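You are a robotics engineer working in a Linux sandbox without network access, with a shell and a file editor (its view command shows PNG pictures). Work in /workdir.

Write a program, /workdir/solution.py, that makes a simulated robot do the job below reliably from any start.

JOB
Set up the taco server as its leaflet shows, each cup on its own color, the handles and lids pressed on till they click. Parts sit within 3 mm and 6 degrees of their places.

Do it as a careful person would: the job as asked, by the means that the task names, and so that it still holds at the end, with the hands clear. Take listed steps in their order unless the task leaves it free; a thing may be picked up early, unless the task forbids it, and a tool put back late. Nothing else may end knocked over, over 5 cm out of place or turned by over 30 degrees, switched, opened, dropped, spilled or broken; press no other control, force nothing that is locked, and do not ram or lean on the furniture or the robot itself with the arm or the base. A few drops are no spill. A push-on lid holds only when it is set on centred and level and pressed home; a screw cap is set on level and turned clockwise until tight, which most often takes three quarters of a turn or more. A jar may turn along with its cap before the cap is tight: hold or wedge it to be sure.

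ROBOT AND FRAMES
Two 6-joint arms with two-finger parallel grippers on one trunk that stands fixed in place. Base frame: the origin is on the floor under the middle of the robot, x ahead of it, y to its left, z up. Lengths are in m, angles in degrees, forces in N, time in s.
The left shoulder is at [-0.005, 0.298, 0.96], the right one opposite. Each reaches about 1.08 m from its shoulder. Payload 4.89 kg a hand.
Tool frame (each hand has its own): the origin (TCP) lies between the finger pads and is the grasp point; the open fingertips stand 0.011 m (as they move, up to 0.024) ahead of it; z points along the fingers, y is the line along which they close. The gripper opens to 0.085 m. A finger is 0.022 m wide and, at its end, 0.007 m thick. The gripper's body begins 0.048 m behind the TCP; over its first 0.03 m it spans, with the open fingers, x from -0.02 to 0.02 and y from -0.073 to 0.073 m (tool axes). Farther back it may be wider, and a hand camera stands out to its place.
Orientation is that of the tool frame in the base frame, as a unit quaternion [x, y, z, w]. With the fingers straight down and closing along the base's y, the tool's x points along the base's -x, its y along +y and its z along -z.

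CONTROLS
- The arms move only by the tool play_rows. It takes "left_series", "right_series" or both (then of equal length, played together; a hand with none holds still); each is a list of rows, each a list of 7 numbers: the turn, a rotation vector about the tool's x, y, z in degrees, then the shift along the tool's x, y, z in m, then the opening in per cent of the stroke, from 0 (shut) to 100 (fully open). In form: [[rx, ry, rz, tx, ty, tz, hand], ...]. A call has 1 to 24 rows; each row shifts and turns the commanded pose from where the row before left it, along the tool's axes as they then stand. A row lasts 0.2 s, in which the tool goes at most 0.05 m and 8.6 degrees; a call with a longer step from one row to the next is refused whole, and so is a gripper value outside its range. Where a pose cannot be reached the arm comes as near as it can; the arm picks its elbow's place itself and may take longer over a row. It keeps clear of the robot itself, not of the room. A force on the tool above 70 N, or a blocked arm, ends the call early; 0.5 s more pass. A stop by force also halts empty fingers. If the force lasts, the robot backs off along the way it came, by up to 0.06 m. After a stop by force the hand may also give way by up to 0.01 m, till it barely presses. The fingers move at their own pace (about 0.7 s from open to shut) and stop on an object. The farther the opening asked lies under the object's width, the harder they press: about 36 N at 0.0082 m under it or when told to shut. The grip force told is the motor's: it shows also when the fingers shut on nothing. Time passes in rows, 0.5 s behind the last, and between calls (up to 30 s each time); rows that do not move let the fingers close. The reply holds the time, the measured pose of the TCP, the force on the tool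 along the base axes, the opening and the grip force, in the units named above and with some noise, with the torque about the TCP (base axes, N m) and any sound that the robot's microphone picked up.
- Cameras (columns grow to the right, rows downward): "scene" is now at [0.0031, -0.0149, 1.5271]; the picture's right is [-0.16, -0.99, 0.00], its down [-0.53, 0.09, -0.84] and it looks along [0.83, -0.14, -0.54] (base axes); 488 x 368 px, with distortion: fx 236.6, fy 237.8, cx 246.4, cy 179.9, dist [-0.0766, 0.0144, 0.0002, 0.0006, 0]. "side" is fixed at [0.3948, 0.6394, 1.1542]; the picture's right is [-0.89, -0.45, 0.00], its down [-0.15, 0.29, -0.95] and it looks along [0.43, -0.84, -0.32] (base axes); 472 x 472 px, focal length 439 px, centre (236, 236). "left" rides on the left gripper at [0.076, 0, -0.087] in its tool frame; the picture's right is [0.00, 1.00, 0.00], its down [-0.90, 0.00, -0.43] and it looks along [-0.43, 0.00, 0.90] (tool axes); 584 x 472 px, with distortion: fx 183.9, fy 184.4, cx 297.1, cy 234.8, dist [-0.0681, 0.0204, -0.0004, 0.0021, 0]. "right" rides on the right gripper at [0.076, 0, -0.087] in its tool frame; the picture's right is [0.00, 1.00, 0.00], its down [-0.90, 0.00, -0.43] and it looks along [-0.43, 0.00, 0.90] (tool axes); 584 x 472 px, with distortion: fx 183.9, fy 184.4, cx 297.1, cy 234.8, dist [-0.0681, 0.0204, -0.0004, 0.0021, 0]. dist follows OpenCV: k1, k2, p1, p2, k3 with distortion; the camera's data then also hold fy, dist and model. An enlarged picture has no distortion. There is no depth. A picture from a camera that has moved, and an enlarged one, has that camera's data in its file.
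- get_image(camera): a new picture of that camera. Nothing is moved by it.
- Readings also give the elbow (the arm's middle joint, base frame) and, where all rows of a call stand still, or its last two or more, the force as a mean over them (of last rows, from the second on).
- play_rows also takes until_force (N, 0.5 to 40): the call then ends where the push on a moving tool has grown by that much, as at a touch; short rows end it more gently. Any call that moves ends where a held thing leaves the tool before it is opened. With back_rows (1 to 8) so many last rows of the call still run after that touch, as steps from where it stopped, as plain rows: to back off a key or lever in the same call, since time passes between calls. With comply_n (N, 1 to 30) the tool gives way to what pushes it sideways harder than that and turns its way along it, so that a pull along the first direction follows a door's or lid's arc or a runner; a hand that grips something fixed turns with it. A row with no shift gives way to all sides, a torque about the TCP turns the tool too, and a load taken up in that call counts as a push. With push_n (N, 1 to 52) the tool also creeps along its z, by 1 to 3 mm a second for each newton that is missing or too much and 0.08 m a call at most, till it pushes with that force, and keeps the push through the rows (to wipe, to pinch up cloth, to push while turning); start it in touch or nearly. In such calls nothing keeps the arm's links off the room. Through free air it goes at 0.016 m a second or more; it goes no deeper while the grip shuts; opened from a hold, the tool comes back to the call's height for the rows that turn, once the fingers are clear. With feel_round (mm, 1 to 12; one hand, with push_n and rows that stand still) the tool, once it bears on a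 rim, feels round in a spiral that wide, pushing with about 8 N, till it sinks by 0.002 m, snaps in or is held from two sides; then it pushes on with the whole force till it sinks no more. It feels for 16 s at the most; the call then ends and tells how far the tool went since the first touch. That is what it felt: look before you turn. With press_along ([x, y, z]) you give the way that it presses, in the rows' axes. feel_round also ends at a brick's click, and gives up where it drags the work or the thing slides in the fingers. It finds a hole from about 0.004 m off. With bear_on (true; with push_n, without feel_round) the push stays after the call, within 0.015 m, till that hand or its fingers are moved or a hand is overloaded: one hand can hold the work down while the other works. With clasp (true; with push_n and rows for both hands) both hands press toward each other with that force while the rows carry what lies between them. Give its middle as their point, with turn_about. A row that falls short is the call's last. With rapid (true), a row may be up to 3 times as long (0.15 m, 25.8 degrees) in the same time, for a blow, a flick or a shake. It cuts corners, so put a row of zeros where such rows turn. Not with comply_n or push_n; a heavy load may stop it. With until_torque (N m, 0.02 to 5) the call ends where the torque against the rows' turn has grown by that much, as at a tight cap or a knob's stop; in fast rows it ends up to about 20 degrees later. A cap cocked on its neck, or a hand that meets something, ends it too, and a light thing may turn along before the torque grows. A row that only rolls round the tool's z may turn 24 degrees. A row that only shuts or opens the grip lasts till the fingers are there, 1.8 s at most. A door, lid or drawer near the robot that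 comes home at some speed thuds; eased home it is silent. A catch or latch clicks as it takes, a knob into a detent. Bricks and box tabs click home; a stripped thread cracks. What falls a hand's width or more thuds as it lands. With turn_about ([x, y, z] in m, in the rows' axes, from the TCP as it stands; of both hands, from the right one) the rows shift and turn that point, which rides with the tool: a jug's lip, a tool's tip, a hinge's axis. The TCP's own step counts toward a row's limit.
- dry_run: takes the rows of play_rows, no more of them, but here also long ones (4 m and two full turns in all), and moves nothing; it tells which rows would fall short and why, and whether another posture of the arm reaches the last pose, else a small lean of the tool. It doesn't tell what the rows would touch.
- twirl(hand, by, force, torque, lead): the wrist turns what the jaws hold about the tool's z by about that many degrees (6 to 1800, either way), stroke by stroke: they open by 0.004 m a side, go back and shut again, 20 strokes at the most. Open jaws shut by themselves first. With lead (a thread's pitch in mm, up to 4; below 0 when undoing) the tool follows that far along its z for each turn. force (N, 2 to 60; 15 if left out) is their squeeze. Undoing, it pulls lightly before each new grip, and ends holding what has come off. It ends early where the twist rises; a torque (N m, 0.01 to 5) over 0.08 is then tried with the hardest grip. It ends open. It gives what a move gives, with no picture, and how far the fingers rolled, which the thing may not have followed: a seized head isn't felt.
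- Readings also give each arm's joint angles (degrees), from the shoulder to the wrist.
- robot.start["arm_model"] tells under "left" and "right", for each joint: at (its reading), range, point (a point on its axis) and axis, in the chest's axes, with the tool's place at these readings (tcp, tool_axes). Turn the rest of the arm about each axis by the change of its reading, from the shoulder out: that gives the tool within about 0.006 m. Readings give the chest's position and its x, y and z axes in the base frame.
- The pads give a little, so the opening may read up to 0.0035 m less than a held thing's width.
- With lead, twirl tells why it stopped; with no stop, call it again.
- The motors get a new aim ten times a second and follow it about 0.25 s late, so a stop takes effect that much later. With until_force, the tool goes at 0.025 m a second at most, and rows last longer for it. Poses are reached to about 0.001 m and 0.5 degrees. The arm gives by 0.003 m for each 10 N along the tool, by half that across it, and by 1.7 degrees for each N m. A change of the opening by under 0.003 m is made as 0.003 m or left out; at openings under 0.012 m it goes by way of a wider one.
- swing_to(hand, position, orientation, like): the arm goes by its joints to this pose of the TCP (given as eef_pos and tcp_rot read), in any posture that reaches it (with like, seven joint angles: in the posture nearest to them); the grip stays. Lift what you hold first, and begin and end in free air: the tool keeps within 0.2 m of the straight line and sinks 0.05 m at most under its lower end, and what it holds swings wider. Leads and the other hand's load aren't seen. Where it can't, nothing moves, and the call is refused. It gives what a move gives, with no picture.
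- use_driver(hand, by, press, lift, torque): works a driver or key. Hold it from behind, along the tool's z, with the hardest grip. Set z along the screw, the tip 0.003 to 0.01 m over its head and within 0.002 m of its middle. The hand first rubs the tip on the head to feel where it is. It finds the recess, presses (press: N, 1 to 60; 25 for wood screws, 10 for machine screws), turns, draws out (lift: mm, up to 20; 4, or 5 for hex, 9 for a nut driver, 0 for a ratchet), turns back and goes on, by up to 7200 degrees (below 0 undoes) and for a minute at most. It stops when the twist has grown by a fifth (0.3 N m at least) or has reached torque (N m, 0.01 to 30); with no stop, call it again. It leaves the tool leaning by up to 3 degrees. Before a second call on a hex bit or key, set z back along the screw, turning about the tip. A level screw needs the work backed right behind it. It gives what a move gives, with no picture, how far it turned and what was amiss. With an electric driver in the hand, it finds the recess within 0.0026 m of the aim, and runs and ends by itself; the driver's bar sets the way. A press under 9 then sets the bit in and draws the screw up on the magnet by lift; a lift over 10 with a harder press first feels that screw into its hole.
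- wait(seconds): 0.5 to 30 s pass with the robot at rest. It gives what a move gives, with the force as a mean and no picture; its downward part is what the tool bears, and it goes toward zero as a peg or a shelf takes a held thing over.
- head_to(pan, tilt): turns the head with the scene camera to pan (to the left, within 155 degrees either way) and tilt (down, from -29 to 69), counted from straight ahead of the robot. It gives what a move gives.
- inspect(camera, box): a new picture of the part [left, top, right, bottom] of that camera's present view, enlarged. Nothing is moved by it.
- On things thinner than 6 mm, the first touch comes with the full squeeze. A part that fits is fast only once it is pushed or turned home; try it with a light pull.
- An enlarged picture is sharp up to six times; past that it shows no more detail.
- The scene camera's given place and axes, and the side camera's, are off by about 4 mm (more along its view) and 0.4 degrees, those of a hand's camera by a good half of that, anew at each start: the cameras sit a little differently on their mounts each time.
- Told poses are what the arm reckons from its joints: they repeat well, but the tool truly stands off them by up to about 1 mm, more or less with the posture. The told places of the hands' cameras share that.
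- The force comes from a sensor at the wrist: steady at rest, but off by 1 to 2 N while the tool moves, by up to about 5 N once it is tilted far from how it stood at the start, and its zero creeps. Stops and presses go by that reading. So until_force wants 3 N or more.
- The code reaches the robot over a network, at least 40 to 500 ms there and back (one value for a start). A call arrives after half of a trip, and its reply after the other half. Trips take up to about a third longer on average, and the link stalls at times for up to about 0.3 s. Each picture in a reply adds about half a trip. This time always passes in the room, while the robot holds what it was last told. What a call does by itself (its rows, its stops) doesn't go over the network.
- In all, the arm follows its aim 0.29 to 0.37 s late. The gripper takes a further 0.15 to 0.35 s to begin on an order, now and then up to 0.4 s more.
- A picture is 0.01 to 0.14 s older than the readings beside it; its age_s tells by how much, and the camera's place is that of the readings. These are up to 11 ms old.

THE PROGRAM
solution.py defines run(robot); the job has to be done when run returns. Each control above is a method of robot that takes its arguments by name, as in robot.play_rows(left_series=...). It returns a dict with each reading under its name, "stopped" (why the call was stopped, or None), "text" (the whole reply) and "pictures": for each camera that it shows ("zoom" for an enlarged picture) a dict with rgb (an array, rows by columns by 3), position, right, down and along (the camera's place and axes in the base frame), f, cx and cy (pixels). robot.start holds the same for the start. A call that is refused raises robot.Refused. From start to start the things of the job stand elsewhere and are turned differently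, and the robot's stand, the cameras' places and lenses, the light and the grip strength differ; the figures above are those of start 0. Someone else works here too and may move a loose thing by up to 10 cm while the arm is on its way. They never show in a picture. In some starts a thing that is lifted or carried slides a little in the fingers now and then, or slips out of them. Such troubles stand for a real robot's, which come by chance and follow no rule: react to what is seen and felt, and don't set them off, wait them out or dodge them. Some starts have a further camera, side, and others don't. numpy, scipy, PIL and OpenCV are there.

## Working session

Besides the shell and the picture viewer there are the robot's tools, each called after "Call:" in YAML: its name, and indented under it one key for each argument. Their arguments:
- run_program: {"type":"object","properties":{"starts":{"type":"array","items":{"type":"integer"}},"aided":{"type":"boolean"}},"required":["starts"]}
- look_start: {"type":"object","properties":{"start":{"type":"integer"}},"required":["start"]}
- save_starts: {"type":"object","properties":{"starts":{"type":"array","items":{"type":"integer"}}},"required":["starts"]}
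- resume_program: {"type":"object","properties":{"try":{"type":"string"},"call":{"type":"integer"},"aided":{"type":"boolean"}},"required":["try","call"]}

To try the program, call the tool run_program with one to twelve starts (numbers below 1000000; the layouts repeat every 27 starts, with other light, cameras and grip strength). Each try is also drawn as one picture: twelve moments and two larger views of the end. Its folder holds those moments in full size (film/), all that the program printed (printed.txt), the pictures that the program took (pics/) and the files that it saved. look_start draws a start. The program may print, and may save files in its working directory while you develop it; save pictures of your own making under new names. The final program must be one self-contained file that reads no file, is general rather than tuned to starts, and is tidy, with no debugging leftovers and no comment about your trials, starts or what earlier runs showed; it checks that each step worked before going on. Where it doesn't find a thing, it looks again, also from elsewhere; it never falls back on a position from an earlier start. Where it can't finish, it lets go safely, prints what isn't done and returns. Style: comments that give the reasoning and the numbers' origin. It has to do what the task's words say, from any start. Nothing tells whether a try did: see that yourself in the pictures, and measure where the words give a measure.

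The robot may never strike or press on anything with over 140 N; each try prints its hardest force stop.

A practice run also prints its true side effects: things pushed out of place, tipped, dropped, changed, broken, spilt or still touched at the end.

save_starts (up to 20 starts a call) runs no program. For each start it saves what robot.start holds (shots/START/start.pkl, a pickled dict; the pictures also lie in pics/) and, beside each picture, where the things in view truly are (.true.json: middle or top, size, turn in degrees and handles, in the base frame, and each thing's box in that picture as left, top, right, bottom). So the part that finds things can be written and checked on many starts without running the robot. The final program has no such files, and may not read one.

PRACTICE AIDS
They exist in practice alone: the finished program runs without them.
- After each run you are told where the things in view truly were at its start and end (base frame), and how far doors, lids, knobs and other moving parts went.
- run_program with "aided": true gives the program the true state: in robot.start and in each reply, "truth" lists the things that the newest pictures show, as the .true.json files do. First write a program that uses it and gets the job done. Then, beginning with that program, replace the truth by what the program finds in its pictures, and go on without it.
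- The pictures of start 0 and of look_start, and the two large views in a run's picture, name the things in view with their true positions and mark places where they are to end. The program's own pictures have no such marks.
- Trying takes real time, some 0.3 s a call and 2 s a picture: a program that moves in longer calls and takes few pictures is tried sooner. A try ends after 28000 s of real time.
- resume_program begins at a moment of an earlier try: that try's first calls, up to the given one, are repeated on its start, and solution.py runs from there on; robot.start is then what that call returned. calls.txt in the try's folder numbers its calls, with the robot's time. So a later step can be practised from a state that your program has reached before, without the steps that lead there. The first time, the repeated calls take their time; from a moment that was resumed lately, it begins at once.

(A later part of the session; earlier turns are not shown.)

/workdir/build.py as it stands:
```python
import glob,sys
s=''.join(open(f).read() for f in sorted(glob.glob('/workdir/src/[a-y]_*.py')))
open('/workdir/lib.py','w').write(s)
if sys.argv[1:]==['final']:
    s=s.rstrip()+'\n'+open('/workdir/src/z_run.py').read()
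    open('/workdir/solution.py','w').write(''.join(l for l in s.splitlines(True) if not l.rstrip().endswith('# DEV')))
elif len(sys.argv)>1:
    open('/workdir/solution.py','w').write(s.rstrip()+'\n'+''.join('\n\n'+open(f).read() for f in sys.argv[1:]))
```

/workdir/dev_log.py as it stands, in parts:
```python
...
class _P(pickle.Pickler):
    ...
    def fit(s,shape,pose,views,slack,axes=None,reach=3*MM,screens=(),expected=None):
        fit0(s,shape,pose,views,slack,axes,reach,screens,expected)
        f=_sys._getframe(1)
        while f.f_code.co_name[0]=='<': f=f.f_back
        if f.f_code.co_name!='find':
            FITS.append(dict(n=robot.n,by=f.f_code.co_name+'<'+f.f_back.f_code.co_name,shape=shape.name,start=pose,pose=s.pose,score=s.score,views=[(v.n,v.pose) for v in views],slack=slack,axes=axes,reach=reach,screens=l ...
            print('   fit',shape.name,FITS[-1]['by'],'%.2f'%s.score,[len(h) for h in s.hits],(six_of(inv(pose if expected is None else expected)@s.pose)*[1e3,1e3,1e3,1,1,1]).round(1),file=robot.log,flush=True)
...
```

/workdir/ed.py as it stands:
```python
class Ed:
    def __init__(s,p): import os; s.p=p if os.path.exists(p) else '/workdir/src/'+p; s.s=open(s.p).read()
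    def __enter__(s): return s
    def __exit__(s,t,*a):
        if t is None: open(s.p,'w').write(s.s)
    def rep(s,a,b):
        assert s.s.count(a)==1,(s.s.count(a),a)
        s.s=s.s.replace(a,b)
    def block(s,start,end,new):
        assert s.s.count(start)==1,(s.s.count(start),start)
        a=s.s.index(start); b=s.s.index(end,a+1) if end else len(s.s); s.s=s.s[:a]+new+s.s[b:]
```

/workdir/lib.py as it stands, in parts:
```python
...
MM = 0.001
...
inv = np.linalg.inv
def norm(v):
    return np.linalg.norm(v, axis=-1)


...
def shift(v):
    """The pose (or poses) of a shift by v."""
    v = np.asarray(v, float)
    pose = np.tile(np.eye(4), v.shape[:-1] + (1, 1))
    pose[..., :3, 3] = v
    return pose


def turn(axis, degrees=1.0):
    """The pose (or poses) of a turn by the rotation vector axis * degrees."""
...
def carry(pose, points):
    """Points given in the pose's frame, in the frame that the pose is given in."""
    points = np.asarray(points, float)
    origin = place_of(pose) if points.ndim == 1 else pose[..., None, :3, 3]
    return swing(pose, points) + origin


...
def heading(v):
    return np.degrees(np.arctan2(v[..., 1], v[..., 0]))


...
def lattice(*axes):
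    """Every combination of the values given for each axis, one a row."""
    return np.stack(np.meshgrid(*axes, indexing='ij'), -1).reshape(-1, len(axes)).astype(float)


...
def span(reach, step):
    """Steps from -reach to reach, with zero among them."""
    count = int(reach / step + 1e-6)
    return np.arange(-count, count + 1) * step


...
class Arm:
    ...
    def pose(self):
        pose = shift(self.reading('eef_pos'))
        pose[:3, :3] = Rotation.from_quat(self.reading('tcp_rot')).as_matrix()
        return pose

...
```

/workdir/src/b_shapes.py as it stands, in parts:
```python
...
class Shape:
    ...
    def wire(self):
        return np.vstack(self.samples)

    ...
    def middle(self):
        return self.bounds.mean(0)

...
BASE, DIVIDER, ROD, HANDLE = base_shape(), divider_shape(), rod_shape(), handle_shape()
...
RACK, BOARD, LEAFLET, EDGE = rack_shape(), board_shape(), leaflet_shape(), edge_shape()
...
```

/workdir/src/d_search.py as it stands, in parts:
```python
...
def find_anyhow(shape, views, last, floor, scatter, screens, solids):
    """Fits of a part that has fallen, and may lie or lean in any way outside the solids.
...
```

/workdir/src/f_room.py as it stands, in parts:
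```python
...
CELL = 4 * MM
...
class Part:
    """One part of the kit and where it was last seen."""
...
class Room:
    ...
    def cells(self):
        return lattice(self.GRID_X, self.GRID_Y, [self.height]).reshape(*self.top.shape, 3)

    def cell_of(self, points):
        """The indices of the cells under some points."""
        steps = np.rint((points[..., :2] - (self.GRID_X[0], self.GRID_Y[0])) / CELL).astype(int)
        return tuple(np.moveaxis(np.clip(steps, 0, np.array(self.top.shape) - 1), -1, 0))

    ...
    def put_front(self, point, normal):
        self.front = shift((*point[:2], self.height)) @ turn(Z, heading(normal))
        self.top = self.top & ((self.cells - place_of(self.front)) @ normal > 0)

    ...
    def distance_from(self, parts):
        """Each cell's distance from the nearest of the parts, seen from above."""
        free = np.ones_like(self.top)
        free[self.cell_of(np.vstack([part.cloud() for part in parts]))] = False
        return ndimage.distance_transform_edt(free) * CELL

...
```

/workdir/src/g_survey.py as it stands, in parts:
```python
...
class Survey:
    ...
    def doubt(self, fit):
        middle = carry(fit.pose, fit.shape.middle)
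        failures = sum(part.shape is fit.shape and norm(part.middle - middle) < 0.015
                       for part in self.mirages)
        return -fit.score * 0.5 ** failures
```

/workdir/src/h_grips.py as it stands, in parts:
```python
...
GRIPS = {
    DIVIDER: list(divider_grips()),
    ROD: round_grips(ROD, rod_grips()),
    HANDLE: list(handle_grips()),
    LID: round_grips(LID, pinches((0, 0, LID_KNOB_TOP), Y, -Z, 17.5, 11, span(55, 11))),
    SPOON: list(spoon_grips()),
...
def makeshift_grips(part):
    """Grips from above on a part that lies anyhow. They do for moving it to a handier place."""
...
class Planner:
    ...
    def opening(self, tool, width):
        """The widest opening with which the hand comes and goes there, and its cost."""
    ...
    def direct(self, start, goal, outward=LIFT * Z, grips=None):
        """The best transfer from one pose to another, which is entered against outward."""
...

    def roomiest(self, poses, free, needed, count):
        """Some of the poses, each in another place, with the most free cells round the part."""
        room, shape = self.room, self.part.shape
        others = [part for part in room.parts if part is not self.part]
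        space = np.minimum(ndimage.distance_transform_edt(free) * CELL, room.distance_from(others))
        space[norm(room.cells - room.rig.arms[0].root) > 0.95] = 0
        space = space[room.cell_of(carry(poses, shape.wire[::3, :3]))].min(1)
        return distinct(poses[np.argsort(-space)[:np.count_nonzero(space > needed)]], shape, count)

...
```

```bash
cd /workdir && cat src/g_survey.py src/i_seats.py src/j_hand.py
```

```text
# --------------------------------------------------------------------------
# Looking over the table
# --------------------------------------------------------------------------

# Large parts come first: each one that is found hides false matches of the smaller ones.
KIT = {BOARD: 1, DIVIDER: 4, SHELL: 3, SPOON: 3, **dict.fromkeys(CUPS.values(), 1),
       ROD: 1, HANDLE: 2, LID: 3}
# From here neither arm hides the table from the head's camera.
PARKED = {'right': (0.32, -0.5, 1.0), 'left': (0.45, 0.5, 1.05)}


class Survey:
    """Keeps the room's model up to date."""

    def __init__(self, room):
        self.room, self.rig = room, room.rig
        self.stale = True  # is a new look over the table due?
        self.mirages = []  # sightings that a close look did not bear out
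        self.missed = set()  # the shapes of which a part went missing: it may have tumbled

    def park(self, arm):
        if norm(place_of(arm.pose) - PARKED[arm.side]) > 0.02:
            self.room.travel(arm, shift(PARKED[arm.side]) @ DOWN)

    def begin(self):
        """Find the table, the leaflets and the base, and true up the cameras on the base."""
        room, head = self.room, self.rig.head
        for arm in self.rig.arms[::-1]:
            arm.move(shift(PARKED[arm.side]) @ DOWN, ROW_SHIFT)
        for y in (-0.3, 0.0, -0.6, 0.3):
            self.rig.face(np.array([0.8, y, room.height]))
            wide = head.view(lattice((0.5, 1.4), (y - 0.8, y + 0.8), [room.height]))
            room.find_edges(wide)
            guesses = candidates(BASE, BASE.rests, [wide], room.cells[room.top], (), 6 * MM)
            if any(self.seek_base(place_of(guess)) for guess in distinct(guesses, BASE, 2)):
                break
        else:
            raise Setback('the base is not in sight')
        self.note_leaflets(wide)
        self.measure_base(self.rig.arms[0])
        self.true_up(head)
        wide.pose = wide.pose @ head.error
        room.find_edges(wide)
        self.note_leaflets(wide)
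        self.measure_front(self.rig.arms[0])

    def measure_front(self, arm):
        """Measure the table's front edge from above: the head takes its face for more table."""
        room = self.room
        edge = room.front @ shift(carry(inv(room.front), room.base.middle) * Y + 0.01 * X)
        room.travel(arm, room.lookout(arm, carry(edge, 0.08 * X), 0.3))
        view = arm.camera.view(carry(edge, EDGE.bounds))
        edge = home_in(EDGE, edge[None], [view], (0.01, 0, 0, 0, 0, 0.5))
        fit = Fit(EDGE, edge, [view], (0.01, 1e-5, 1e-5, 1e-3, 1e-3, 1))
        if fit.score > 0.5:
            room.put_front(place_of(fit.pose), swing(fit.pose, X))

    def note_leaflets(self, view):
        room = self.room
        fits = find(LEAFLET, [view], room.cells[room.top], 2)[:2]
        room.parts = [room.base] + [Part(LEAFLET, fit.pose) for fit in fits]

    def seek_base(self, near):
        """Look for the base with the head's camera, round a place."""
        room = self.room
        view = self.rig.head.view(near + lattice((-0.2, 0.2), (-0.27, 0.27), [0]))
        places = room.cells[room.top & (norm(room.cells - near) < 0.15)]
        fits = find(room.landmark, [view], places, 1, hints=[room.base.pose] if room.base else ())
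        if not fits or fits[0].score < 0.3:
            return False
        x, y, _ = place_of(fits[0].pose)
        level = shift((x, y, room.height)) @ turn(Z, heading(swing(fits[0].pose, X))) @ BASE.rests[0]
        room.base = room.base or Part(BASE, level)
        room.put_base(level)
        return True

    def measure_base(self, arm):
        """Measure how the hand's camera sits, and with it the base and the table's height."""
        room, views = self.room, []
        for spin, lean in ((0, (0, -25)), (0, (0, 0)), (150, (15, 0)), (-150, (-15, 0))):
            toward = swing(turn(np.r_[lean, 0]), -Z)
            room.travel(arm, room.lookout(arm, room.base.middle, 0.25, toward, (spin,)))
            views.append(arm.camera.view(room.base.surround(0.015)))
        pose = home_in(BASE, room.base.pose[None], views, (0.01, 0.01, 0.01, 0, 0, 1))
        arm.camera.error, pose = mount_error(views, pose)
        arm.camera.trued = True
        room.put_base(pose)
        room.height = pose[2, 3] - BASE_THICK * MM

    def true_up(self, camera):
        """Measure how a camera sits, from one view of the base, whose pose is known."""
        room = self.room
        if camera.arm:
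            room.travel(camera.arm, room.lookout(camera.arm, room.base.middle, 0.3))
        view = camera.view(room.base.surround(0.02))
        told = view.pose
        camera.trued = self.align(view, (4 * MM, 4 * MM, 8 * MM, 0.4, 0.4, 0.4))
        camera.error = inv(told) @ view.pose

    def align(self, view, slack):
        """Correct the pose of a view so that it shows the base where it is."""
        shape, base = self.room.landmark, self.room.base.pose
        screens = self.room.screens(but=self.room.base)
        seen = home_in(shape, base[None], [view], (*[2 * slack[0]] * 3, 0, 0, slack[5]))
        fit = Fit(shape, seen, [view], slack, view.pose, screens=screens, expected=base)
        if fit.score > 0.4:
            view.pose = base @ inv(fit.pose) @ view.pose
        return fit.score > 0.4

    def views_on_base(self, arm, points):
        """Views of some points from a hand and from the head, with the base measured anew."""
        room = self.room
        near, far = arm.camera.view(points), self.rig.head.view(points)
        fit = best_fit(room.landmark, room.base.pose, [near], (4 * MM, 4 * MM, 0, 0, 0, 1),
                       (1 * MM, 1 * MM, 0.5 * MM, 0.05, 0.05, 0.2), room.screens(but=room.base),
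                       shift(points.mean(0)))
        if fit.score < 0.4:
            raise Lost('the base is not where it was')
        room.put_base(fit.pose)
        return [near, far] if self.align(far, (1 * MM, 1 * MM, 1e-5, 1e-3, 1e-3, 0.05)) else [near]

    def take_stock(self, stagger=0.0):
        """Find all loose parts, in views from the head and from above. They lie round the base."""
        room, arm = self.room, self.rig.arms[0]
        for each in self.rig.arms:
            self.park(each)
        if len(room.parts) > 3:
            self.seek_base(room.base.middle)
        cells = room.cells[room.top]
        front, right = cells.min(0)[:2]
        bounds = np.linspace(right, room.base.middle[1] + 0.55 + abs(stagger), 5)
        tiles = [lattice(front + np.array(xs), ys, (room.height, room.height + 0.06))
                 for i, ys in enumerate(zip(bounds - 0.02, bounds[1:] + 0.02))
                 for xs in ((0, 0.32), (0.27, 0.59))[::(-1) ** i]]
        views = [self.rig.head.view(tile) for tile in tiles]
        for tile in tiles:
            middle = tile.mean(0)
            room.travel(arm, room.lookout(arm, middle + (stagger, stagger, 0), 0.3))
            views.append(arm.camera.view(middle + lattice((-0.16, 0.16), (-0.18, 0.18), [0])))
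        self.sort_out(views)
        self.stale = False

    def sort_out(self, views):
        room, hints = self.room, {}
        room.parts = [part for part in room.parts
                      if part.seated or part.astray or part.shape in (BASE, LEAFLET)]
        fresh = room.parts
        on_base = room.distance_from([room.base]) < 6 * MM
        places = room.cells + Z * BASE_THICK * MM * on_base[..., None]
        for shape, count in KIT.items():
            for view in views:
                view.block([(part.pose, part.shape.solids) for part in fresh])
            count -= sum(part.shape is shape for part in room.parts)
            possible = room.top & (~on_base | (shape in self.missed))
            fits = count and find(shape, views, places[possible], count, room.screens(),
                                  hints.get(shape, ()), shape in self.missed)
            fresh = [Part(shape, fit.pose) for fit in sorted(fits or (), key=self.doubt)[:count]]
            room.parts = room.parts + fresh
            if shape is BOARD and fresh:
                hints = {shape: fresh[0].pose @ poses for shape, poses in ON_THE_BOARD.items()}
        room.find_clutter(views)

    def views_round(self, points, distance, sides):
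        """Views of some points from the head, and from the right hand on so many sides."""
        room, arm, views = self.room, self.rig.arms[0], []
        self.park(self.rig.other(arm))
        for toward in unit(circle(-Z, 0.5, sides)[1:]):
            room.travel(arm, room.lookout(arm, points.mean(0), distance, toward))
            views.append(arm.camera.view(points))
        views.append(self.rig.head.view(points))
        for view in views:
            view.block(room.screens())
        return views

    def trace(self, part):
        """Find out how a part lies that has fallen, looking ever farther round where it fell."""
        room, shape, last, near = self.room, part.shape, part.pose, part.middle * (1, 1, 0)
        room.parts.remove(part)
        screens = room.screens()
        # It may have dropped into a hole of the base or of the board.
        solids = [(other.pose, other.shape.solids) for other in room.parts
                  if other.shape not in (BASE, BOARD)]
        for scatter in (0.03, 0.05, 0.08):
            wide = 0.05 + 3 * scatter
            views = self.views_round(near + lattice((-wide, wide), (-wide, wide), [room.height + 0.02]),
                                     0.25, 5)
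            fits = find_anyhow(shape, views, last, room.height, scatter, screens, solids)
            if fits:
                part.pose = min(fits, key=self.doubt).pose
                fit = free_fit(shape, part.pose, self.views_round(part.surround(0.01), 0.22, 3), screens)
                if self.doubt(fit) < -0.3:
                    part.pose = fit.pose
                    room.parts.append(part)
                    return
                self.mirages.append(Part(shape, fit.pose))
        raise Lost(f'the fallen {shape.name} is not in sight')

    def doubt(self, fit):
        middle = carry(fit.pose, fit.shape.middle)
        failures = sum(part.shape is fit.shape and norm(part.middle - middle) < 0.015
                       for part in self.mirages)
        return -fit.score * 0.5 ** failures


# --------------------------------------------------------------------------
# The places on the base
# --------------------------------------------------------------------------

class Seat:
    """A part's place in the base's frame. The part goes into it by depth, against outward."""

    def __init__(self, shape, place, depth, outward=Z, short=0, snap=0):
        self.shape, self.pose = shape, shift(np.multiply(place, MM))
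        self.depth, self.outward = depth * MM, outward
        self.short = short * MM  # the hand lets go this far before the end
        self.snap = snap * MM    # the last stretch, which takes a press
        self.part = None
        self.clicked = self.doubted = self.done = False

    def misfit(self, base):
        """How far its part is from the place, and by what angle it is turned from it."""
        shape, pose = self.shape, inv(base.pose @ self.pose) @ self.part.pose
        angle = min(norm(six_of(pose @ alike)[3:]) for alike in shape.alike)
        if shape.round_about is not None:
            angle = np.degrees(np.arccos(min(pose[shape.round_about, shape.round_about], 1)))
        return norm(carry(pose, shape.middle) - shape.middle), angle


def seats_in_order():
    """All places, step by step as on the leaflet."""
    bays = np.convolve(SLOTS_X, (0.5, 0.5), 'valid')
    lid_height = CUP_HEIGHT - WELL_DEPTH - LID_SKIRT
    return [
        [Seat(DIVIDER, (x, 0, 0), 10) for x in SLOTS_X[::-1]],
        # The knob is heavy: let go of sooner, the rod would lever a divider out of its slot.
        [Seat(ROD, (SLOTS_X[-1] + 3, ROD_Y, ROD_Z), ROD_SHAFT, X, short=42)],
        [Seat(HANDLE, (x, 0, 0), HANDLE_PIN, snap=8) for x in (-HANDLE_X, HANDLE_X)],
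        [Seat(CUPS[colour], (WELL_X, y, -WELL_DEPTH), WELL_DEPTH) for colour, y in WELLS_Y.items()],
        [Seat(LID, (WELL_X, y, lid_height), LID_SKIRT, snap=4) for y in WELLS_Y.values()],
        [Seat(SPOON, (SPOON_X, y, -SPOON_DEPTH), SPOON_DEPTH) for y in WELLS_Y.values()],
        # The middle shell comes last, so that only one has to go in beside others.
        [Seat(SHELL, (x, 0, 0), 30) for x in bays[[0, 2, 1]]],
    ]


# --------------------------------------------------------------------------
# Taking, placing and pressing one part
# --------------------------------------------------------------------------

class Handling:
    """One arm at work on one part."""

    HOVER = 12 * MM  # the gap under a held part while it is measured over its place
    TOUCH, GENTLE = 6, 3.5  # newtons; the force sensor errs by up to 2 N

    def __init__(self, survey, arm, part):
        self.survey, self.room, self.arm, self.part = survey, survey.room, arm, part
        self.origin = part.pose  # where the part was taken

    def look(self, twins=(np.eye(4),)):
        """Measure the resting part from where the hand is now."""
        part = self.part
        view = self.arm.camera.view(part.surround(0.015))
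        lean = 3 if part.shape in (HANDLE, SPOON, SHELL) else 0
        fits = [best_fit(part.shape, part.pose @ twin, [view], (3 * MM, 3 * MM, 0, lean, lean, 3),
                         (1 * MM, 1 * MM, 0.4 * MM, 0.3, 0.3, 0.5), self.room.screens(but=part))
                for twin in twins]
        fit = max(fits, key=lambda fit: fit.score)
        if fit.score < 0.3:
            self.survey.mirages.append(part)
            raise Lost(f'the {part.shape.name} is not where it was')
        part.pose = fit.pose

    def hover(self):
        self.room.travel(self.arm, self.room.lookout(self.arm, self.part.middle, 0.22))

    def look_from_the_side(self):
        """Tell which end of a divider has the hole: from above it does not show."""
        arm, part = self.arm, self.part
        across = swing(part.pose, X)
        across *= np.sign(across @ (part.middle - arm.root))
        self.room.travel(arm, self.room.lookout(arm, part.middle, 0.2, unit(0.8 * across - Z)))
        self.look(part.shape.twins)

    def take(self, grip):
        arm, part, room = self.arm, self.part, self.room
        arm.opening = min(grip.width + 16 * MM, STROKE)
        room.travel(arm, part.pose @ grip.pose @ shift(-STAND_OFF * Z))
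        self.look()
        tool, planner = part.pose @ grip.pose, Planner(room, part)
        opening, cost = planner.opening(tool, grip.width)
        if not np.isfinite(cost + planner.strain(arm, tool, LIFT * Z)):
            raise Setback(f'the {part.shape.name} needs another grip')
        arm.opening = opening
        arm.move(tool @ shift(-STAND_OFF * Z), settle=3)
        if arm.move(tool, until_force=10):
            arm.move(tool @ shift(-STAND_OFF * Z))
            raise Lost(f'the fingers met something on their way to the {part.shape.name}')
        arm.held, arm.hold, arm.held_width = part, inv(arm.pose) @ part.pose, grip.width
        if part.shape.brittle:
            arm.pinch_lightly(grip.width, 0.3 * MM)
        else:
            arm.jaws(max(grip.width - part.shape.squeeze, 0))
        # The pads give by up to 3.5 mm.
        if not arm.is_holding or abs(arm.width - grip.width) > 3.5 * MM:
            self.let_go()
            raise Setback(f'the jaws missed the {part.shape.name}')
        self.origin = part.pose
        if arm.nudge(LIFT * Z, 8 * MM) or not arm.is_holding:
            raise Setback(f'the {part.shape.name} did not come along')

    def sight(self, mouth):
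        """Measure the base round a point on it, and how the part sits in the hand."""
        arm, part, room = self.arm, self.part, self.room
        part.pose = arm.pose @ arm.hold
        views = self.survey.views_on_base(arm, np.vstack(
            [part.surround(0.01), mouth + lattice((-0.08, 0.08), (-0.08, 0.08), (0, 0.04))]))
        pads = arm.pose @ shift((tip_ahead(arm.width) - 6 * MM) * Z)
        # A part slides and turns in the plane of the pads; only a round bar can also roll in them.
        roll = 2 if part.shape is HANDLE else 0
        fit = best_fit(part.shape, part.pose, views, (4 * MM, 0.7 * MM, 4 * MM, roll, 6, roll),
                       (0.6 * MM, 0.6 * MM, 0.6 * MM, 0.2, 0.5, 0.2), room.screens(but=part), pads)
        if fit.score < 0.25 or not arm.is_holding:
            raise Setback(f'the {part.shape.name} is not seen in the hand')
        part.pose, arm.hold = fit.pose, inv(arm.pose) @ fit.pose

    def sink(self, tool, inward, near_enough):
        """Go along inward to a tool pose, feeling for the way if need be. Gives what is left to go."""
        arm, brittle = self.arm, self.part.shape.brittle
        gentle = brittle or inward[2] > -0.5  # a level push of 6 N slides the base
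        arm.move(shift((not brittle) * 0.5 * MM * inward) @ tool, 3 * MM,
                 until_force=self.GENTLE if gentle else self.TOUCH)
        if place_of(tool - arm.pose) @ inward > near_enough and arm.is_holding and not gentle:
            arm.push(inward, 14, feel_round=3)
        return place_of(tool - arm.pose) @ inward

    def insert(self, seat, goal):
        """Bring the held part to its goal in the seat, by sight first and then by touch."""
        arm, base = self.arm, self.room.base
        goal, way = inv(base.pose) @ goal, seat.depth - seat.short

        def tool(out):
            return base.pose @ shift(out * seat.outward) @ goal @ inv(arm.hold)

        self.room.travel(arm, tool(way + self.HOVER))
        # Each new try aims a little to another side.
        asides = iter(np.r_[[0 * Z], circle(0 * Z, 1.5 * MM, 4, seat.outward)[::-1]])
        for _ in range(6):
            self.sight(carry(base.pose, place_of(seat.pose) * (1, 1, 0)))
            off = six_of(inv(arm.pose) @ tool(way + self.HOVER))
            if norm(off[:3]) < 5 * MM and norm(off[3:]) < 4:
                aside = shift(swing(base.pose, next(asides)))
                arm.move(aside @ tool(way + 5 * MM))
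                left = self.sink(aside @ tool(0), -swing(base.pose, seat.outward),
                                 3 * MM if seat.snap else 1.5 * MM)
                print('   to go %.1f' % (left * 1e3), file=self.room.rig.robot.log)  # DEV
                if left < max(2.5 * MM, seat.snap):
                    return
            arm.move(tool(way + self.HOVER))
        raise Setback(f'the {self.part.shape.name} does not go into its place')

    def lay_down(self, goal):
        """Set the held part on the table, or back into its holder."""
        tool = goal @ inv(self.arm.hold)
        self.room.travel(self.arm, shift(LIFT * Z) @ tool)
        self.sink(tool, -Z, 4 * MM)

    def let_go(self):
        arm, part = self.arm, self.part
        part.pose = arm.pose @ arm.hold
        opening, _ = Planner(self.room, part).opening(arm.pose, arm.held_width)
        arm.jaws(max(opening or 12 * MM, arm.width + 3 * MM))
        arm.held = None
        arm.move(arm.pose @ shift(-STAND_OFF * Z), 0.01)

    def empty(self):
        """Free the hand after a setback. Tells whether the part had slipped out of it."""
        arm = self.arm
        arm.follow([], 4)  # jaws that lost their part take a moment to shut
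        slipped = not arm.is_holding
        if not slipped:
            try:
                self.lay_down(self.origin)
            except Setback:
                arm.nudge((self.room.height - arm.pose[2, 3]) * Z, 5 * MM, until_force=self.GENTLE)
        self.let_go()
        return slipped

    def poise(self, tip, yaws):
        """Bring the shut fingertips to a point, pointing down and turned by one of the yaws."""
        arm, room = self.arm, self.room
        turns = turn(Z, heading(swing(room.base.pose, X)) + np.array(yaws))
        tools = shift(tip + tip_ahead(0) * Z) @ turns @ DOWN
        _, roll, strain = arm.posture(tools)
        arm.opening = 0.0
        room.travel(arm, tools[np.argmin(np.where(room.allows(arm, tools), strain + abs(roll), np.inf))])

    def press(self, forces):
        """Press on the part's top with shut fingers, ever harder, till it clicks."""
        arm, part = self.arm, self.part
        self.poise(carry(part.pose, part.shape.bounds[1] * Z) + 8 * MM * Z, (0, 90, 180, 270))
        arm.nudge(-20 * MM * Z, 3 * MM, until_force=self.TOUCH)
        for force in forces:
            if not self.room.rig.clicked:
                arm.push(-Z, force, 1.6)
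        arm.nudge(0.07 * Z)  # up to 25 mm of this only take the strain off the arm

    def shove(self, seat):
        """Push the tie rod home by its knob."""
        arm, base = self.arm, self.room.base
        behind = np.array([ROD_KNOB * MM + PAD_HALF_WIDTH, 0, -7 * MM])
        outward = swing(base.pose, seat.outward)
        end = carry(base.pose @ seat.pose, behind)
        way = place_of(self.part.pose - base.pose @ seat.pose) @ outward + 8 * MM
        self.poise(end + way * outward, (0, 180))
        arm.nudge(-(way + 3 * MM) * outward, 3 * MM, until_force=self.GENTLE)
        self.part.pose = shift(max((place_of(arm.pose) - end) @ outward, 0) * outward) @ base.pose @ seat.pose
        arm.nudge(5 * MM * outward)
        arm.nudge(STAND_OFF * Z)
```

```bash
cd /workdir && cat src/k_job.py src/z_run.py; cat dev_log.py dev_job.py dev_drop.py rec.py
```

```text
# --------------------------------------------------------------------------
# The job
# --------------------------------------------------------------------------

class Job:
    ATTEMPTS = 8  # at each place
    PRESSES = (15, 25, 35, 45, 52)  # newtons; a push fit takes up to 45
    TOLERANCE = (2.5 * MM, 5)       # a little inside the 3 mm and 6 degrees asked for

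    def __init__(self, robot):
        self.rig = Rig(robot)
        self.room = Room(self.rig)
        self.survey = Survey(self.room)
        self.steps = seats_in_order()
        self.hand = None  # the handling that is under way
        self.failed_grips = []

    def handle(self, part, arm=None):
        """Put an arm to work on a part, with the other arm out of its way."""
        arm = arm or self.rig.arms[0]
        self.survey.park(self.rig.other(arm))
        if not arm.camera.trued:
            self.survey.true_up(arm.camera)
        self.hand = Handling(self.survey, arm, part)
        return self.hand

    def choose(self, seat, parts):
        """One of the parts, and its transfer to the seat or, failing that, to a handier place."""
        base = self.room.base.pose
        goal = base @ shift(seat.short * seat.outward) @ seat.pose
        outward = swing(base, seat.outward) * (seat.depth - seat.short + Handling.HOVER)
        planners = [Planner(self.room, part, self.failed_grips) for part in parts]
        plans = [(each.part, each.direct(each.part.pose, goal, outward)) for each in planners]
        plans = [plan for plan in plans if plan[1]]
        if plans:  # the most awkward part goes first, while there is most room on the base
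            return max(plans, key=lambda plan: plan[1].cost)
        for planner in planners:
            transfer = planner.staged(goal, outward)
            if transfer:
                return planner.part, transfer
        self.survey.mirages += parts
        raise Lost(f'no {seat.shape.name} is in sight and in reach')

    def bring(self, seat):
        """Fetch a part and put it into the seat."""
        room = self.room
        parts = [part for part in room.parts if part.shape is seat.shape and not part.seated]
        part, transfer = self.choose(seat, [part for part in parts if room.is_on_base(part.middle)] or parts)
        if part.shape is DIVIDER:
            self.handle(part).look_from_the_side()
            part, transfer = self.choose(seat, [part])
        for _ in range(3):
            hand = self.handle(part, transfer.arm)
            self.failed_grips.append(transfer.grip)  # until it has proved itself
            hand.take(transfer.grip)
            if room.is_on_base(place_of(transfer.goal)):
                self.rig.clicked = False
                hand.insert(seat, transfer.goal)
                part.seated, seat.part = True, part
            else:
                hand.lay_down(transfer.goal)
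            hand.let_go()
            self.failed_grips.pop()
            if part.seated:
                return
            part, transfer = self.choose(seat, [part])
        raise Setback(f'no grip serves for the {part.shape.name}')

    def is_home(self, seat, views):
        """Measure a seat's part in some views, and compare with its place."""
        part = seat.part
        fit = best_fit(part.shape, part.pose, views, (3 * MM, 3 * MM, 3 * MM, 2, 2, 2),
                       (1 * MM, 1 * MM, 0.7 * MM, 0.5, 0.5, 0.5), self.room.screens(but=part))
        if fit.seen > 15:
            if fit.score < 0.25:
                raise Lost(f'the {part.shape.name} is not in its place')
            part.pose = fit.pose
        print('   misfit', part.shape.name, '%.4f %.1f' % seat.misfit(self.room.base), file=self.rig.robot.log)  # DEV
        return np.less(seat.misfit(self.room.base), self.TOLERANCE).all()

    def check(self, seat):
        """Is the part at its place, as seen from where the hand is now?"""
        return self.is_home(seat, self.survey.views_on_base(self.hand.arm, seat.part.surround(0.05)))

    def finish(self, seat):
        """Bring a part that has entered its seat all the way home."""
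        shape, hand = seat.shape, self.hand
        home = self.check(seat)
        if seat.snap:
            if not self.rig.clicked:
                hand.press(self.PRESSES)
            home = seat.clicked = self.rig.clicked
        elif not home and shape is ROD:
            hand.shove(seat)
            home = self.check(seat)
        elif not home and shape in (DIVIDER, SPOON):
            hand.press(self.PRESSES[:1])
            home = self.check(seat)
        if not home:
            raise Setback(f'the {shape.name} does not sit right')

    def install(self, seat, may_lift):
        """Fill a seat, trying anew after each setback."""
        for attempt in range(self.ATTEMPTS):
            try:
                if self.survey.stale:
                    self.survey.take_stock((0, 0.03, -0.03)[attempt % 3])
                if seat.part:
                    self.handle(seat.part).hover()
                else:
                    self.bring(seat)
                return self.finish(seat)
            except Setback as setback:
                print(f'Trying again: {setback}.')
                self.survey.stale |= isinstance(setback, Lost)
                self.free_hand()
                # What is still in its seat gets a second look before it is taken out again.
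                if seat.part and may_lift and seat.doubted:
                    self.survey.dropped.add(seat.shape)
                    seat.part.seated, seat.part = False, None
                seat.doubted = bool(seat.part)
        raise Setback(f'the {seat.shape.name} could not be put in')

    def free_hand(self):
        if self.hand and self.hand.arm.held and self.hand.empty():
            self.survey.dropped.add(self.hand.part.shape)
            self.survey.stale = True

    def review(self, seats):
        """The seats whose parts have been moved off their places by later work."""
        room, arm = self.room, self.handle(self.room.base).arm
        room.travel(arm, room.lookout(arm, room.base.middle, 0.28))
        off = []
        try:
            views = self.survey.views_on_base(arm, room.base.surround(0.04))
        except Lost:
            self.survey.stale = True
            return seats
        for seat in seats:
            try:
                if not seat.clicked and not self.is_home(seat, views):
                    off.append(seat)
            except Lost:
                off.append(seat)
        return off

    def assemble(self):
        self.survey.begin()
        filled = []
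        for step in self.steps:
            for seat in step:
                self.install(seat, seat.shape is not ROD)
                seat.done = True
            # A lid hides its cup's rim.
            filled = [seat for seat in filled if seat.shape not in CUPS.values()] + step
            for seat in self.review(filled):
                seat.done = False
                self.install(seat, seat in step and seat.shape is not ROD)
                seat.done = True

    def withdraw(self):
        self.free_hand()
        for arm in self.rig.arms:
            self.survey.park(arm)


def run(robot):
    job = Job(robot)
    for work in (job.assemble, job.withdraw):
        try:
            work()
        except (Setback, robot.Refused) as setback:
            print(f'Stopped: {setback}.')
    missing = [seat.shape.name for step in job.steps for seat in step if not seat.done]
    print('Not done: ' + ', '.join(missing) if missing else 'The taco server is set up.')
# ---- development only: record views and fits, and save the state for resuming
import pickle, io, time, sys as _sys
SHAPES={s.name:s for s in [BASE,DIVIDER,ROD,HANDLE,LID,SPOON,SHELL,BOARD,LEAFLET,*CUPS.values()]}
class Counted:
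    def __init__(s,robot,n=0): s._r=robot; s.n=n; s.start=robot.start; s.Refused=robot.Refused; s.log=open('log.txt','w')
    def __getattr__(s,name):
        def call(**k):
            s.n+=1; r=getattr(s._r,name)(**k)
            if name=='play_rows':
                side='right' if 'right_series' in k else 'left'; rows=k[side+'_series']
                print(s.n,side[0],len(rows),'%.1f'%rows[-1][6],{a:b for a,b in k.items() if 'series' not in a} or '',r[side+'_eef_pos'],'F',r[side+'_wrist_force'],'w',r[side+'_width'],r[side+'_gripper_force'],r.get('heard') or '',r.get('stopped') or '',r.get(side+'_mean force') if 'push_n' in k else '',file=s.log,flush=True)
            if 'truth' in r and r['truth']: s.truth=r['truth']
            return r
        return call
class _P(pickle.Pickler):
    def persistent_id(s,o):
        if isinstance(o,Shape): return ('shape',o.name)
        if isinstance(o,Counted): return ('robot',0)
        if isinstance(o,type) and globals().get(o.__name__) is o: return ('class',o.__name__)
def dump(obj,name):
    with open(name,'wb') as f: _P(f).dump(obj)
def undump(name,robot=None):
    u=pickle.Unpickler(open(name,'rb'))
    u.persistent_load=lambda p: SHAPES[p[1]] if p[0]=='shape' else robot if p[0]=='robot' else globals()[p[1]]
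    return u.load()
VIEWS=[]; FITS=[]
def record(robot):
    view0,fit0=Camera.view,Fit.__init__
    def view(s,points):
        v=view0(s,points); v.n=robot.n; v.cam=s.name; v.tool=s.carrier; v.rgb8=v.rgb.astype(np.uint8)
        VIEWS.append(dict(n=v.n,cam=v.cam,tool=v.tool,rgb=v.rgb8,f=v.f,cx=v.centre[0]+.5,cy=v.centre[1]+.5,pose=v.pose,screens=v.screens,truth=getattr(robot,'truth',None))); return v
    def fit(s,shape,pose,views,slack,axes=None,reach=3*MM,screens=(),expected=None):
        fit0(s,shape,pose,views,slack,axes,reach,screens,expected)
        f=_sys._getframe(1)
        while f.f_code.co_name[0]=='<': f=f.f_back
        if f.f_code.co_name!='find':
            FITS.append(dict(n=robot.n,by=f.f_code.co_name+'<'+f.f_back.f_code.co_name,shape=shape.name,start=pose,pose=s.pose,score=s.score,views=[(v.n,v.pose) for v in views],slack=slack,axes=axes,reach=reach,screens=list(screens),expected=expected))
            print('   fit',shape.name,FITS[-1]['by'],'%.2f'%s.score,[len(h) for h in s.hits],(six_of(inv(pose if expected is None else expected)@s.pose)*[1e3,1e3,1e3,1,1,1]).round(1),file=robot.log,flush=True)
    Camera.view,Fit.__init__=view,fit
    np.set_printoptions(precision=3,suppress=True,linewidth=200)
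def keep():
    pickle.dump(dict(views=VIEWS,fits=FITS),open('rec.pkl','wb'))

import traceback
exec_run=None
def run(robot):
    robot=Counted(robot); record(robot)
    import builtins
    def pr(*a,**k):
        if 'file' in k: builtins.print(*a,**k)
        else: builtins.print(robot.n,' '.join(map(str,a)).replace('Trying again: ','').replace('the right arm did not get there: ','').replace('; the commanded pose is now the measured one','')); dump(job,'job%d.pkl'%robot.n); builtins.print('!!',*a,file=robot.log)
    globals()['print']=pr
    inst=Job.install
    def install(job,seat,*a):
        if seat.part: pr('review flags',seat.shape.name)
        print('==',seat.shape.name,robot.n,file=robot.log); return inst(job,seat,*a)
    Job.install=install
    br=Job.bring
    def bring(job,seat):
        dump(job,'job%d.pkl'%robot.n); return br(job,seat)
    Job.bring=bring
    job=Job(robot)
    try:
        for work in (job.assemble, job.withdraw):
            try: work()
            except Setback as setback: pr('Stopped:',setback)
        pr([seat.shape.name for step in job.steps for seat in step if not seat.done][:1] or 'ALL DONE')
    except Exception: pr(traceback.format_exc()[-700:])
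    finally: keep()
import traceback
NAMES={'divider':'rack divider','tie rod':'tie rod','handle':'carrying handle','white cup':'sour cream cup','red cup':'salsa cup','green cup':'guacamole cup','lid':'lid','spoon':'dip spoon','shell':'taco shell'}
class Dropped(Exception): pass
def run(robot):
    robot=Counted(robot); record(robot)
    seed=int(robot.start['pictures']['scene']['f']*1000); rng=np.random.default_rng(seed)
    job=Job(robot); room=job.room; sv=job.survey; DROPS=[]
    sv.begin(); sv.take_stock(); del VIEWS[:]
    base_y=room.base.middle[1]
    plan=PLANS[min(PLANS,key=lambda y:abs(y-base_y))]
    ins=Handling.insert; view0=Camera.view
    def drop(hand,seat,goal):
        arm=hand.arm; base=room.base
        tool=shift(swing(base.pose,seat.outward)*(seat.depth-seat.short+.012))@goal@inv(arm.hold)
        path=room.route(arm,tool); k=int(rng.integers(1,min(len(path),22)))
        P=[arm.aim,*path[:k+2]]; rows=[]
        for i,(a,b) in enumerate(zip(P,P[1:])):
            s=six_of(inv(a)@b); rows.append([*map(float,s[3:]),*map(float,s[:3]),float(100*(arm.opening if i<k else arm.width+.008)/STROKE)])
        job.rig.note(robot.play_rows(**{arm.side+'_series':rows})); arm.aim=arm.pose; arm.opening=arm.width
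        hand.part.pose=P[k+1]@arm.hold; arm.held=None; raise Dropped
    seats=[s for st in job.steps for s in st]
    for seat,what in zip(seats,plan):
        print('==',seat.shape.name,robot.n,file=robot.log); n0=len(VIEWS)
        try:
            if what=='-': continue
            Handling.insert=drop if what=='d' else ins
            job.bring(seat); job.finish(seat); del VIEWS[n0:]
        except Dropped:
            del VIEWS[n0:]
            part=job.hand.part; room.parts.remove(part); arm=job.handle(part).arm
            p=np.r_[part.middle[:2],room.height+.02]
            room.clutter=np.vstack([room.clutter,np.c_[p+lattice(span(.02,.01),span(.02,.01),[-.01]),np.zeros(25)]])
            for lean in ((0,0),(30,0),(0,30),(-30,0),(0,-30)):
                try:
                    room.travel(arm,room.lookout(arm,p,.25,swing(turn(np.r_[lean,0]),-Z)))
                    arm.camera.view(p+lattice((-.14,.14),(-.14,.14),[0]))
                except Setback as e: print('look',e)
            job.rig.head.view(p+lattice((-.14,.14),(-.14,.14),[0,.04]))
            DROPS.append(dict(shape=part.shape.name,pose=part.pose,views=[v['n'] for v in VIEWS[n0:]],n=robot.n)); dump(job,'job%d.pkl'%robot.n)
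        except Setback as e:
            print(robot.n,str(e)[:60]); del VIEWS[n0:]
            try: job.free_hand()
            except Setback: pass
            if job.hand and job.hand.part in room.parts and not job.hand.part.seated: room.parts.remove(job.hand.part)
        except Exception: print(traceback.format_exc()[-500:])
    del FITS[:]; keep(); pickle.dump(DROPS,open('drops.pkl','wb'))
PLANS={-.266:'dddddddddd'+'d'*9, -.378:'ididddd'+'iii'+'ddd'*3, -.322:'iiiiddd'+'idd'+'ddd'*3, -.339:'iiiiidd'+'iii'+'iii'+'ddd'*2, -.368:'iiddd'+'ii'+'iid'+'idd'+'ddd'*2}
import pickle,glob,sys
exec(open('/workdir/lib.py').read()); exec(open('/workdir/viz.py').read()); exec(open('/workdir/dev_log.py').read())
from mont import mont
np.set_printoptions(precision=2,suppress=True,linewidth=200)
def rec(run):
    D=pickle.load(open(f'/workdir/runs/{run}/rec.pkl','rb')); V={}
    for d in D['views']:
        v=View(d,d['pose'],d['screens']); v.n,v.cam,v.tool,v.truth=d['n'],d['cam'],d['tool'],d['truth']; V[v.n]=v
    return V,D['fits']
def state(run,name='survey.pkl',robot=None):
    s=undump(f'/workdir/runs/{run}/{name}',robot)
    for p in s.room.parts: p.skin=skin(p.shape)
    if not hasattr(s.room,'low'): s.room.low=s.room.top&False
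    for a in s.rig.arms: a.aim=getattr(a,'aim',a.pose)
    return s
def mm(six): return (six*[1e3,1e3,1e3,1,1,1]).round(1)
```

```bash
cd /workdir && cat > e50.py <<'EOF'
from ed import Ed
with Ed('h_grips.py') as e:
    e.block('    def roomiest(self', None, '''    def roomiest(self, spots, turns, free, needed):
        """For each turn of the part and each stretch of the table, the spot with most free cells round it."""
        room, shape = self.room, self.part.shape
        others = [part for part in room.parts if part is not self.part]
        space = np.minimum(ndimage.distance_transform_edt(free) * CELL, room.distance_from(others))
        space[norm(room.cells - room.rig.arms[0].root) > 0.95] = 0
        stretches = np.floor(spots[:, 1, 3] / 0.2)
        for turned in turns:
            x, y, _ = carry(turned, shape.middle)
            poses = spots @ shift((-x, -y, -carry(turned, shape.body)[:, 2].min())) @ turned
            margins = space[room.cell_of(carry(poses, shape.wire[::3, :3]))].min(1)
            for stretch in np.unique(stretches[margins > needed]):
                yield poses[np.argmax(margins * (stretches == stretch))]

    def on_bare_table(self, rest):
        """Poses on bare table in which the part is turned as in a rest, but for its heading."""
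        room = self.room
        spots = shift(room.cells[::5, ::5][room.bare[::5, ::5]])
        return self.roomiest(spots, turn(Z, np.arange(0, 360, 45)) @ rest, room.bare, 0.025)

    def over_the_edge(self, rest):
        """Poses in which the part juts out over the table's front, so that a finger gets under it."""
        room = self.room
        spots = room.front @ shift(lattice([8 * MM], span(0.8, 0.02), [0]))
        return self.roomiest(spots, turn(Z, np.arange(0, 360, 90)) @ rest, room.bare | ~room.top, 0.01)

    def staged(self, goal, outward):
        """A transfer to a place on the table from which the part gets to its goal."""
        part, shape = self.part, self.part.shape
        grips = [grip for grip in (*GRIPS[shape], *makeshift_grips(part))
                 if self.opening(part.pose @ grip.pose, grip.width)[0]]
        rests = [rest for rest in shape.rests[-1:] + shape.tumbles
                 if carry(rest, shape.body)[:, 2].min() < 2 * MM]

        def transfers(places, rests):
            found = (self.direct(part.pose, pose, grips=grips) for rest in rests for pose in places(rest))
            return sorted(filter(None, found), key=lambda transfer: transfer.cost) if grips else []

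        for places in (self.on_bare_table, self.over_the_edge):
            pairs = ((first, self.direct(first.goal, goal, outward)) for first in transfers(places, rests))
            pairs = list(itertools.islice(filter(all, pairs), 12))
            if pairs:
                return min(pairs, key=lambda pair: pair[0].cost + pair[1].cost)[0]
        # Set down in the open just as it is turned now, it will topple into a plainer pose.
        return next(iter(transfers(self.on_bare_table, rests) or transfers(self.on_bare_table, [part.pose])), None)


''')
with Ed('g_survey.py') as e:
    e.rep("self.mirages = []  # sightings that a close look did not bear out","self.mirages = []  # (shape, place) of sightings that a close look did not bear out")
    e.rep("if self.doubt(fit) < -0.3:","if fit.score > 0.3:")
    e.rep("self.mirages.append(Part(shape, fit.pose))\n","self.mirages.append((shape, part.middle))\n        self.missed.add(shape)\n")
    e.rep('''        failures = sum(part.shape is fit.shape and norm(part.middle - middle) < 0.015
                       for part in self.mirages)
''','''        failures = sum(shape is fit.shape and norm(place - middle) < 0.015 for shape, place in self.mirages)
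''')
with Ed('rec.py') as e:
    e.rep("    return s\n","""    r=s.room
    for p in r.parts: p.astray=getattr(p,'astray',False)
    if not hasattr(r,'front'):
        c=r.cells[r.top]; r.strange=r.top&False; r.roof=np.zeros(r.top.shape)
        n=-r.walls[1][1]; r.put_front(c[np.argmin(c@n)]+FRONT_FIX*n,n)
        r.front=r.front@shift(carry(inv(r.front),r.base.middle)*Y)
        r.strange=ndimage.binary_opening(r.top&~r.bare&~r.low&(r.distance_from(r.parts)>0.06),iterations=4)&(r.cells[...,1]>r.base.middle[1]+.4)
    if hasattr(s,'survey'): s.survey.missed=getattr(s.survey,'missed',set())
    return s
FRONT_FIX=.008
""")
with Ed('dev_log.py') as e:
    e.rep("BOARD,LEAFLET,","BOARD,LEAFLET,")
EOF
python3 e50.py; python3 build.py; cat t41.py; cat t39.py; cat dry.sh; ls runs | tail -30; cat lg.sh
```

```text
from rec import *
import time
NAMES={'divider':'rack divider','tie rod':'tie rod','handle':'carrying handle','white cup':'sour cream cup','red cup':'salsa cup','green cup':'guacamole cup','lid':'lid','spoon':'dip spoon','shell':'taco shell'}
ims=[];names=[]
for run in sys.argv[2:]:
    D=pickle.load(open(f'runs/{run}/rec.pkl','rb')); V={d['n']:d for d in D['views']}; extra=[]; out=[]
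    for i,d in enumerate(pickle.load(open(f'runs/{run}/drops.pkl','rb'))):
        job=state(run,'job%d.pkl'%d['n']); room=job.room; room.parts+=extra; sh=SHAPES[d['shape']]
        views=[View(V[n],V[n]['pose'],V[n]['screens']) for n in d['views']]
        others=room.screens()
        for v in views: v.block(others)
        t=time.time(); fit=find_anyhow(sh,views,d['pose'],room.height,.03,others); t=time.time()-t
        T=[u for n in d['views'] for u in V[n]['truth'] or () if u['name']==NAMES[sh.name]]
        m=carry(fit.pose,sh.middle); u=min(T,key=lambda u:norm(m-u['centre']),default=None)
        print(run[9:],i,sh.name,'%.2f'%fit.score,'%.0fs'%t,'moved %.0f'%(1e3*norm((m-carry(d['pose'],sh.middle))[:2])),'tilt %.0f'%angle_between(fit.pose[:3,2],Z),u and ((m-u['centre'])*1e3).round(0),u and u['tilt'],flush=True)
        extra.append(Part(sh,fit.pose)); out.append(fit.pose)
        ims+=crops(sh,fit.pose,views[:1],1,220); names.append(f"{run[9:]}.{i} {d['shape']}")
    pickle.dump(out,open(f'runs/{run}/found.pkl','wb'))
mont(ims,7,out=sys.argv[1],names=names)
from t27 import *
job=state(*sys.argv[1].split(":")); room=job.room
part=max([p for p in room.parts if p.shape is SHELL and not p.seated],key=lambda p:p.middle[0]); P=Planner(room,part)
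print(len(room.clutter),room.clutter[:,1].max(),len(room.obstacles()))
for arm in room.rig.arms:
  print(arm.upper,arm.fore,arm.planes,arm.wrist_link,arm.hand_length,arm.root)
  for g in GRIPS[SHELL]:
    t=part.pose@g.pose; x=P.strain(arm,t,LIFT*Z)
    if np.isfinite(x):
        c,r=arm.spheres(t); i=np.argmin(c[:,2]-r)
        print(arm.side,'cost %.0f tilt %.0f'%(g.cost,angle_between(t[:3,2],-Z)),'camup' if t[2,0]>0 else 'camdn','%.0f'%x,P.opening(t,g.width)[1],c[i],'%.3f'%(c[i,2]-r[i]-.74), c[5],c[9])
V,_=rec('023_start11'); v=V[min(V)]; cv2.imwrite('pics/m.png',cv2.resize(v.rgb[...,::-1],None,fx=2.5,fy=2.5,interpolation=cv2.INTER_CUBIC))
(timeout 500 python3 -u dry.py 010_start0 013_start{1,2,7} 014_start3 >o1.txt 2>&1 & timeout 500 python3 -u dry.py 013_start{9,11,13,17} 014_start6 >o2.txt 2>&1; wait); cat o1.txt o2.txt
013_start9
014_start3
014_start6
015_start3
016_start3
017_start3
018_start6
020_start6
021_start3
021_start6
022_start1
022_start13
022_start2
022_start4
022_start9
023_start0
023_start1
023_start11
023_start5
023_start7
024_start112
024_start32
024_start37
024_start39
024_start44
025_start112
025_start37
025_start38
025_start39
025_start44
# lg.sh RUN from to
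awk -v a=$2 -v b=$3 '/^[0-9]/{n=$1} /^==/{n=$NF+1} n>=a && n<=b' runs/$1/log.txt | sed "s/{'until_force': \([0-9]*\)}/u\1/; s/best_fit<//; s/'press_along': \[[^]]*\],\?//; s/the force on the tool changed.*/force/; s/ (right hand)//; s/; the commanded pose is now the measured one//; s/  */ /g; s/0\.\([0-9]\)/.\1/g" | cut -c1-${4:-200}
```

```bash
cd /workdir && python3 - <<'EOF'
from ed import Ed
with Ed('t41.py') as e:
    e.rep("fit=find_anyhow(sh,views,d['pose'],room.height,.03,others);","fit=max(find_anyhow(sh,views,d['pose'],room.height,.03,others,[(o.pose,o.shape.solids) for o in room.parts if o.shape not in (BASE,BOARD)]),key=lambda f:f.score);")
    e.rep("u and ((m-u['centre'])*1e3).round(0),u and u['tilt']","u and 'err %.0f'%(norm(m-u['centre'])*1e3),u and u['tilt']")
EOF
(timeout 570 python3 -u t41.py pics/d1.png 025_start{112,39} >o1.txt 2>&1 & timeout 570 python3 -u t41.py pics/d2.png 025_start{44,37,38} >o2.txt 2>&1; wait); paste <(cat o1.txt) <(cat o2.txt) | column -t -s $'\t'
```

```text
bash: column: command not found
```

```bash
cd /workdir && cat o1.txt o2.txt | sed 's/moved/m/; s/tilt/t/' | paste - - 
```

```text
112 0 divider 0.68 20s m 1 t 0 err 0 0	112 1 divider 0.77 24s m 17 t 89 err 1 90
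112 2 divider 0.75 25s m 0 t 0 err 0 0	112 3 divider 0.69 20s m 19 t 69 err 1 69
112 4 tie rod 0.42 7s m 7 t 5 err 1 90	112 5 handle 0.35 7s m 41 t 97 err 2 97
112 6 handle 0.22 8s m 33 t 81 err 277 97	112 7 white cup 0.63 12s m 1 t 0 err 0 0
112 8 red cup 0.73 10s m 23 t 0 err 1 0	112 9 green cup 0.52 12s m 30 t 85 err 1 84
112 10 lid 0.74 8s m 25 t 1 None None	112 11 lid 0.64 8s m 34 t 51 None None
112 12 spoon 0.62 13s m 0 t 1 err 1 0	112 13 spoon 0.57 12s m 0 t 1 err 1 0
112 14 spoon 0.76 12s m 1 t 1 err 1 1	112 15 shell 0.72 19s m 12 t 4 err 1 3
112 16 shell 0.71 18s m 3 t 0 err 1 0	39 0 divider 0.64 23s m 6 t 15 err 1 16
39 1 divider 0.74 22s m 31 t 90 err 1 90	39 2 tie rod 0.42 7s m 8 t 38 err 2 92
39 3 handle 0.39 7s m 37 t 119 err 269 0	39 4 handle 0.30 7s m 32 t 121 err 1 121
39 5 lid 0.67 9s m 33 t 44 None None	39 6 lid 0.72 8s m 0 t 1 None None
39 7 lid 0.66 8s m 38 t 38 None None	39 8 spoon 0.69 11s m 3 t 5 err 1 4
39 9 spoon 0.76 10s m 3 t 74 err 2 74	39 10 spoon 0.68 11s m 1 t 1 err 1 0
39 11 shell 0.64 16s m 34 t 80 err 6 80	39 12 shell 0.58 7s m 22 t 45 err 1 43
39 13 shell 0.60 13s m 11 t 54 err 5 52	44 0 tie rod 0.45 8s m 11 t 3 err 1 92
44 1 handle 0.41 11s m 19 t 148 err 2 150	44 2 handle 0.44 9s m 62 t 94 err 491 150
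44 3 red cup 0.83 15s m 1 t 0 err 0 0	44 4 green cup 0.71 9s m 37 t 0 err 0 0
44 5 lid 0.70 8s m 8 t 10 None None	44 6 lid 0.73 8s m 6 t 10 None None
44 7 spoon 0.86 10s m 54 t 90 err 0 90	44 8 spoon 0.72 9s m 64 t 92 err 1 90
44 9 spoon 0.73 12s m 12 t 17 err 1 17	44 10 shell 0.71 19s m 1 t 1 err 1 0
44 11 shell 0.67 18s m 6 t 0 err 1 0	44 12 shell 0.70 13s m 1 t 0 err 1 0
37 0 handle 0.45 10s m 16 t 47 err 0 47	37 1 handle 0.50 10s m 30 t 118 err 71 48
37 2 spoon 0.65 11s m 1 t 0 err 1 0	37 3 spoon 0.89 7s m 27 t 90 err 1 90
37 4 spoon 0.85 9s m 30 t 90 err 1 90	37 5 shell 0.37 9s m 89 t 27 err 1 26
37 6 shell 0.61 17s m 17 t 24 err 1 24	38 0 divider 0.76 20s m 16 t 89 err 1 90
38 1 divider 0.71 25s m 1 t 1 err 1 0	38 2 tie rod 0.48 9s m 23 t 5 err 0 90
38 3 green cup 0.73 14s m 1 t 19 err 1 20	38 4 lid 0.80 8s m 10 t 0 None None
38 5 lid 0.75 8s m 17 t 21 None None	38 6 spoon 0.88 10s m 29 t 90 err 1 90
38 7 spoon 0.79 11s m 15 t 48 err 1 47	38 8 spoon 0.70 11s m 1 t 1 err 1 1
38 9 shell 0.68 15s m 6 t 0 err 0 0	38 10 shell 0.71 16s m 18 t 41 err 1 41
```

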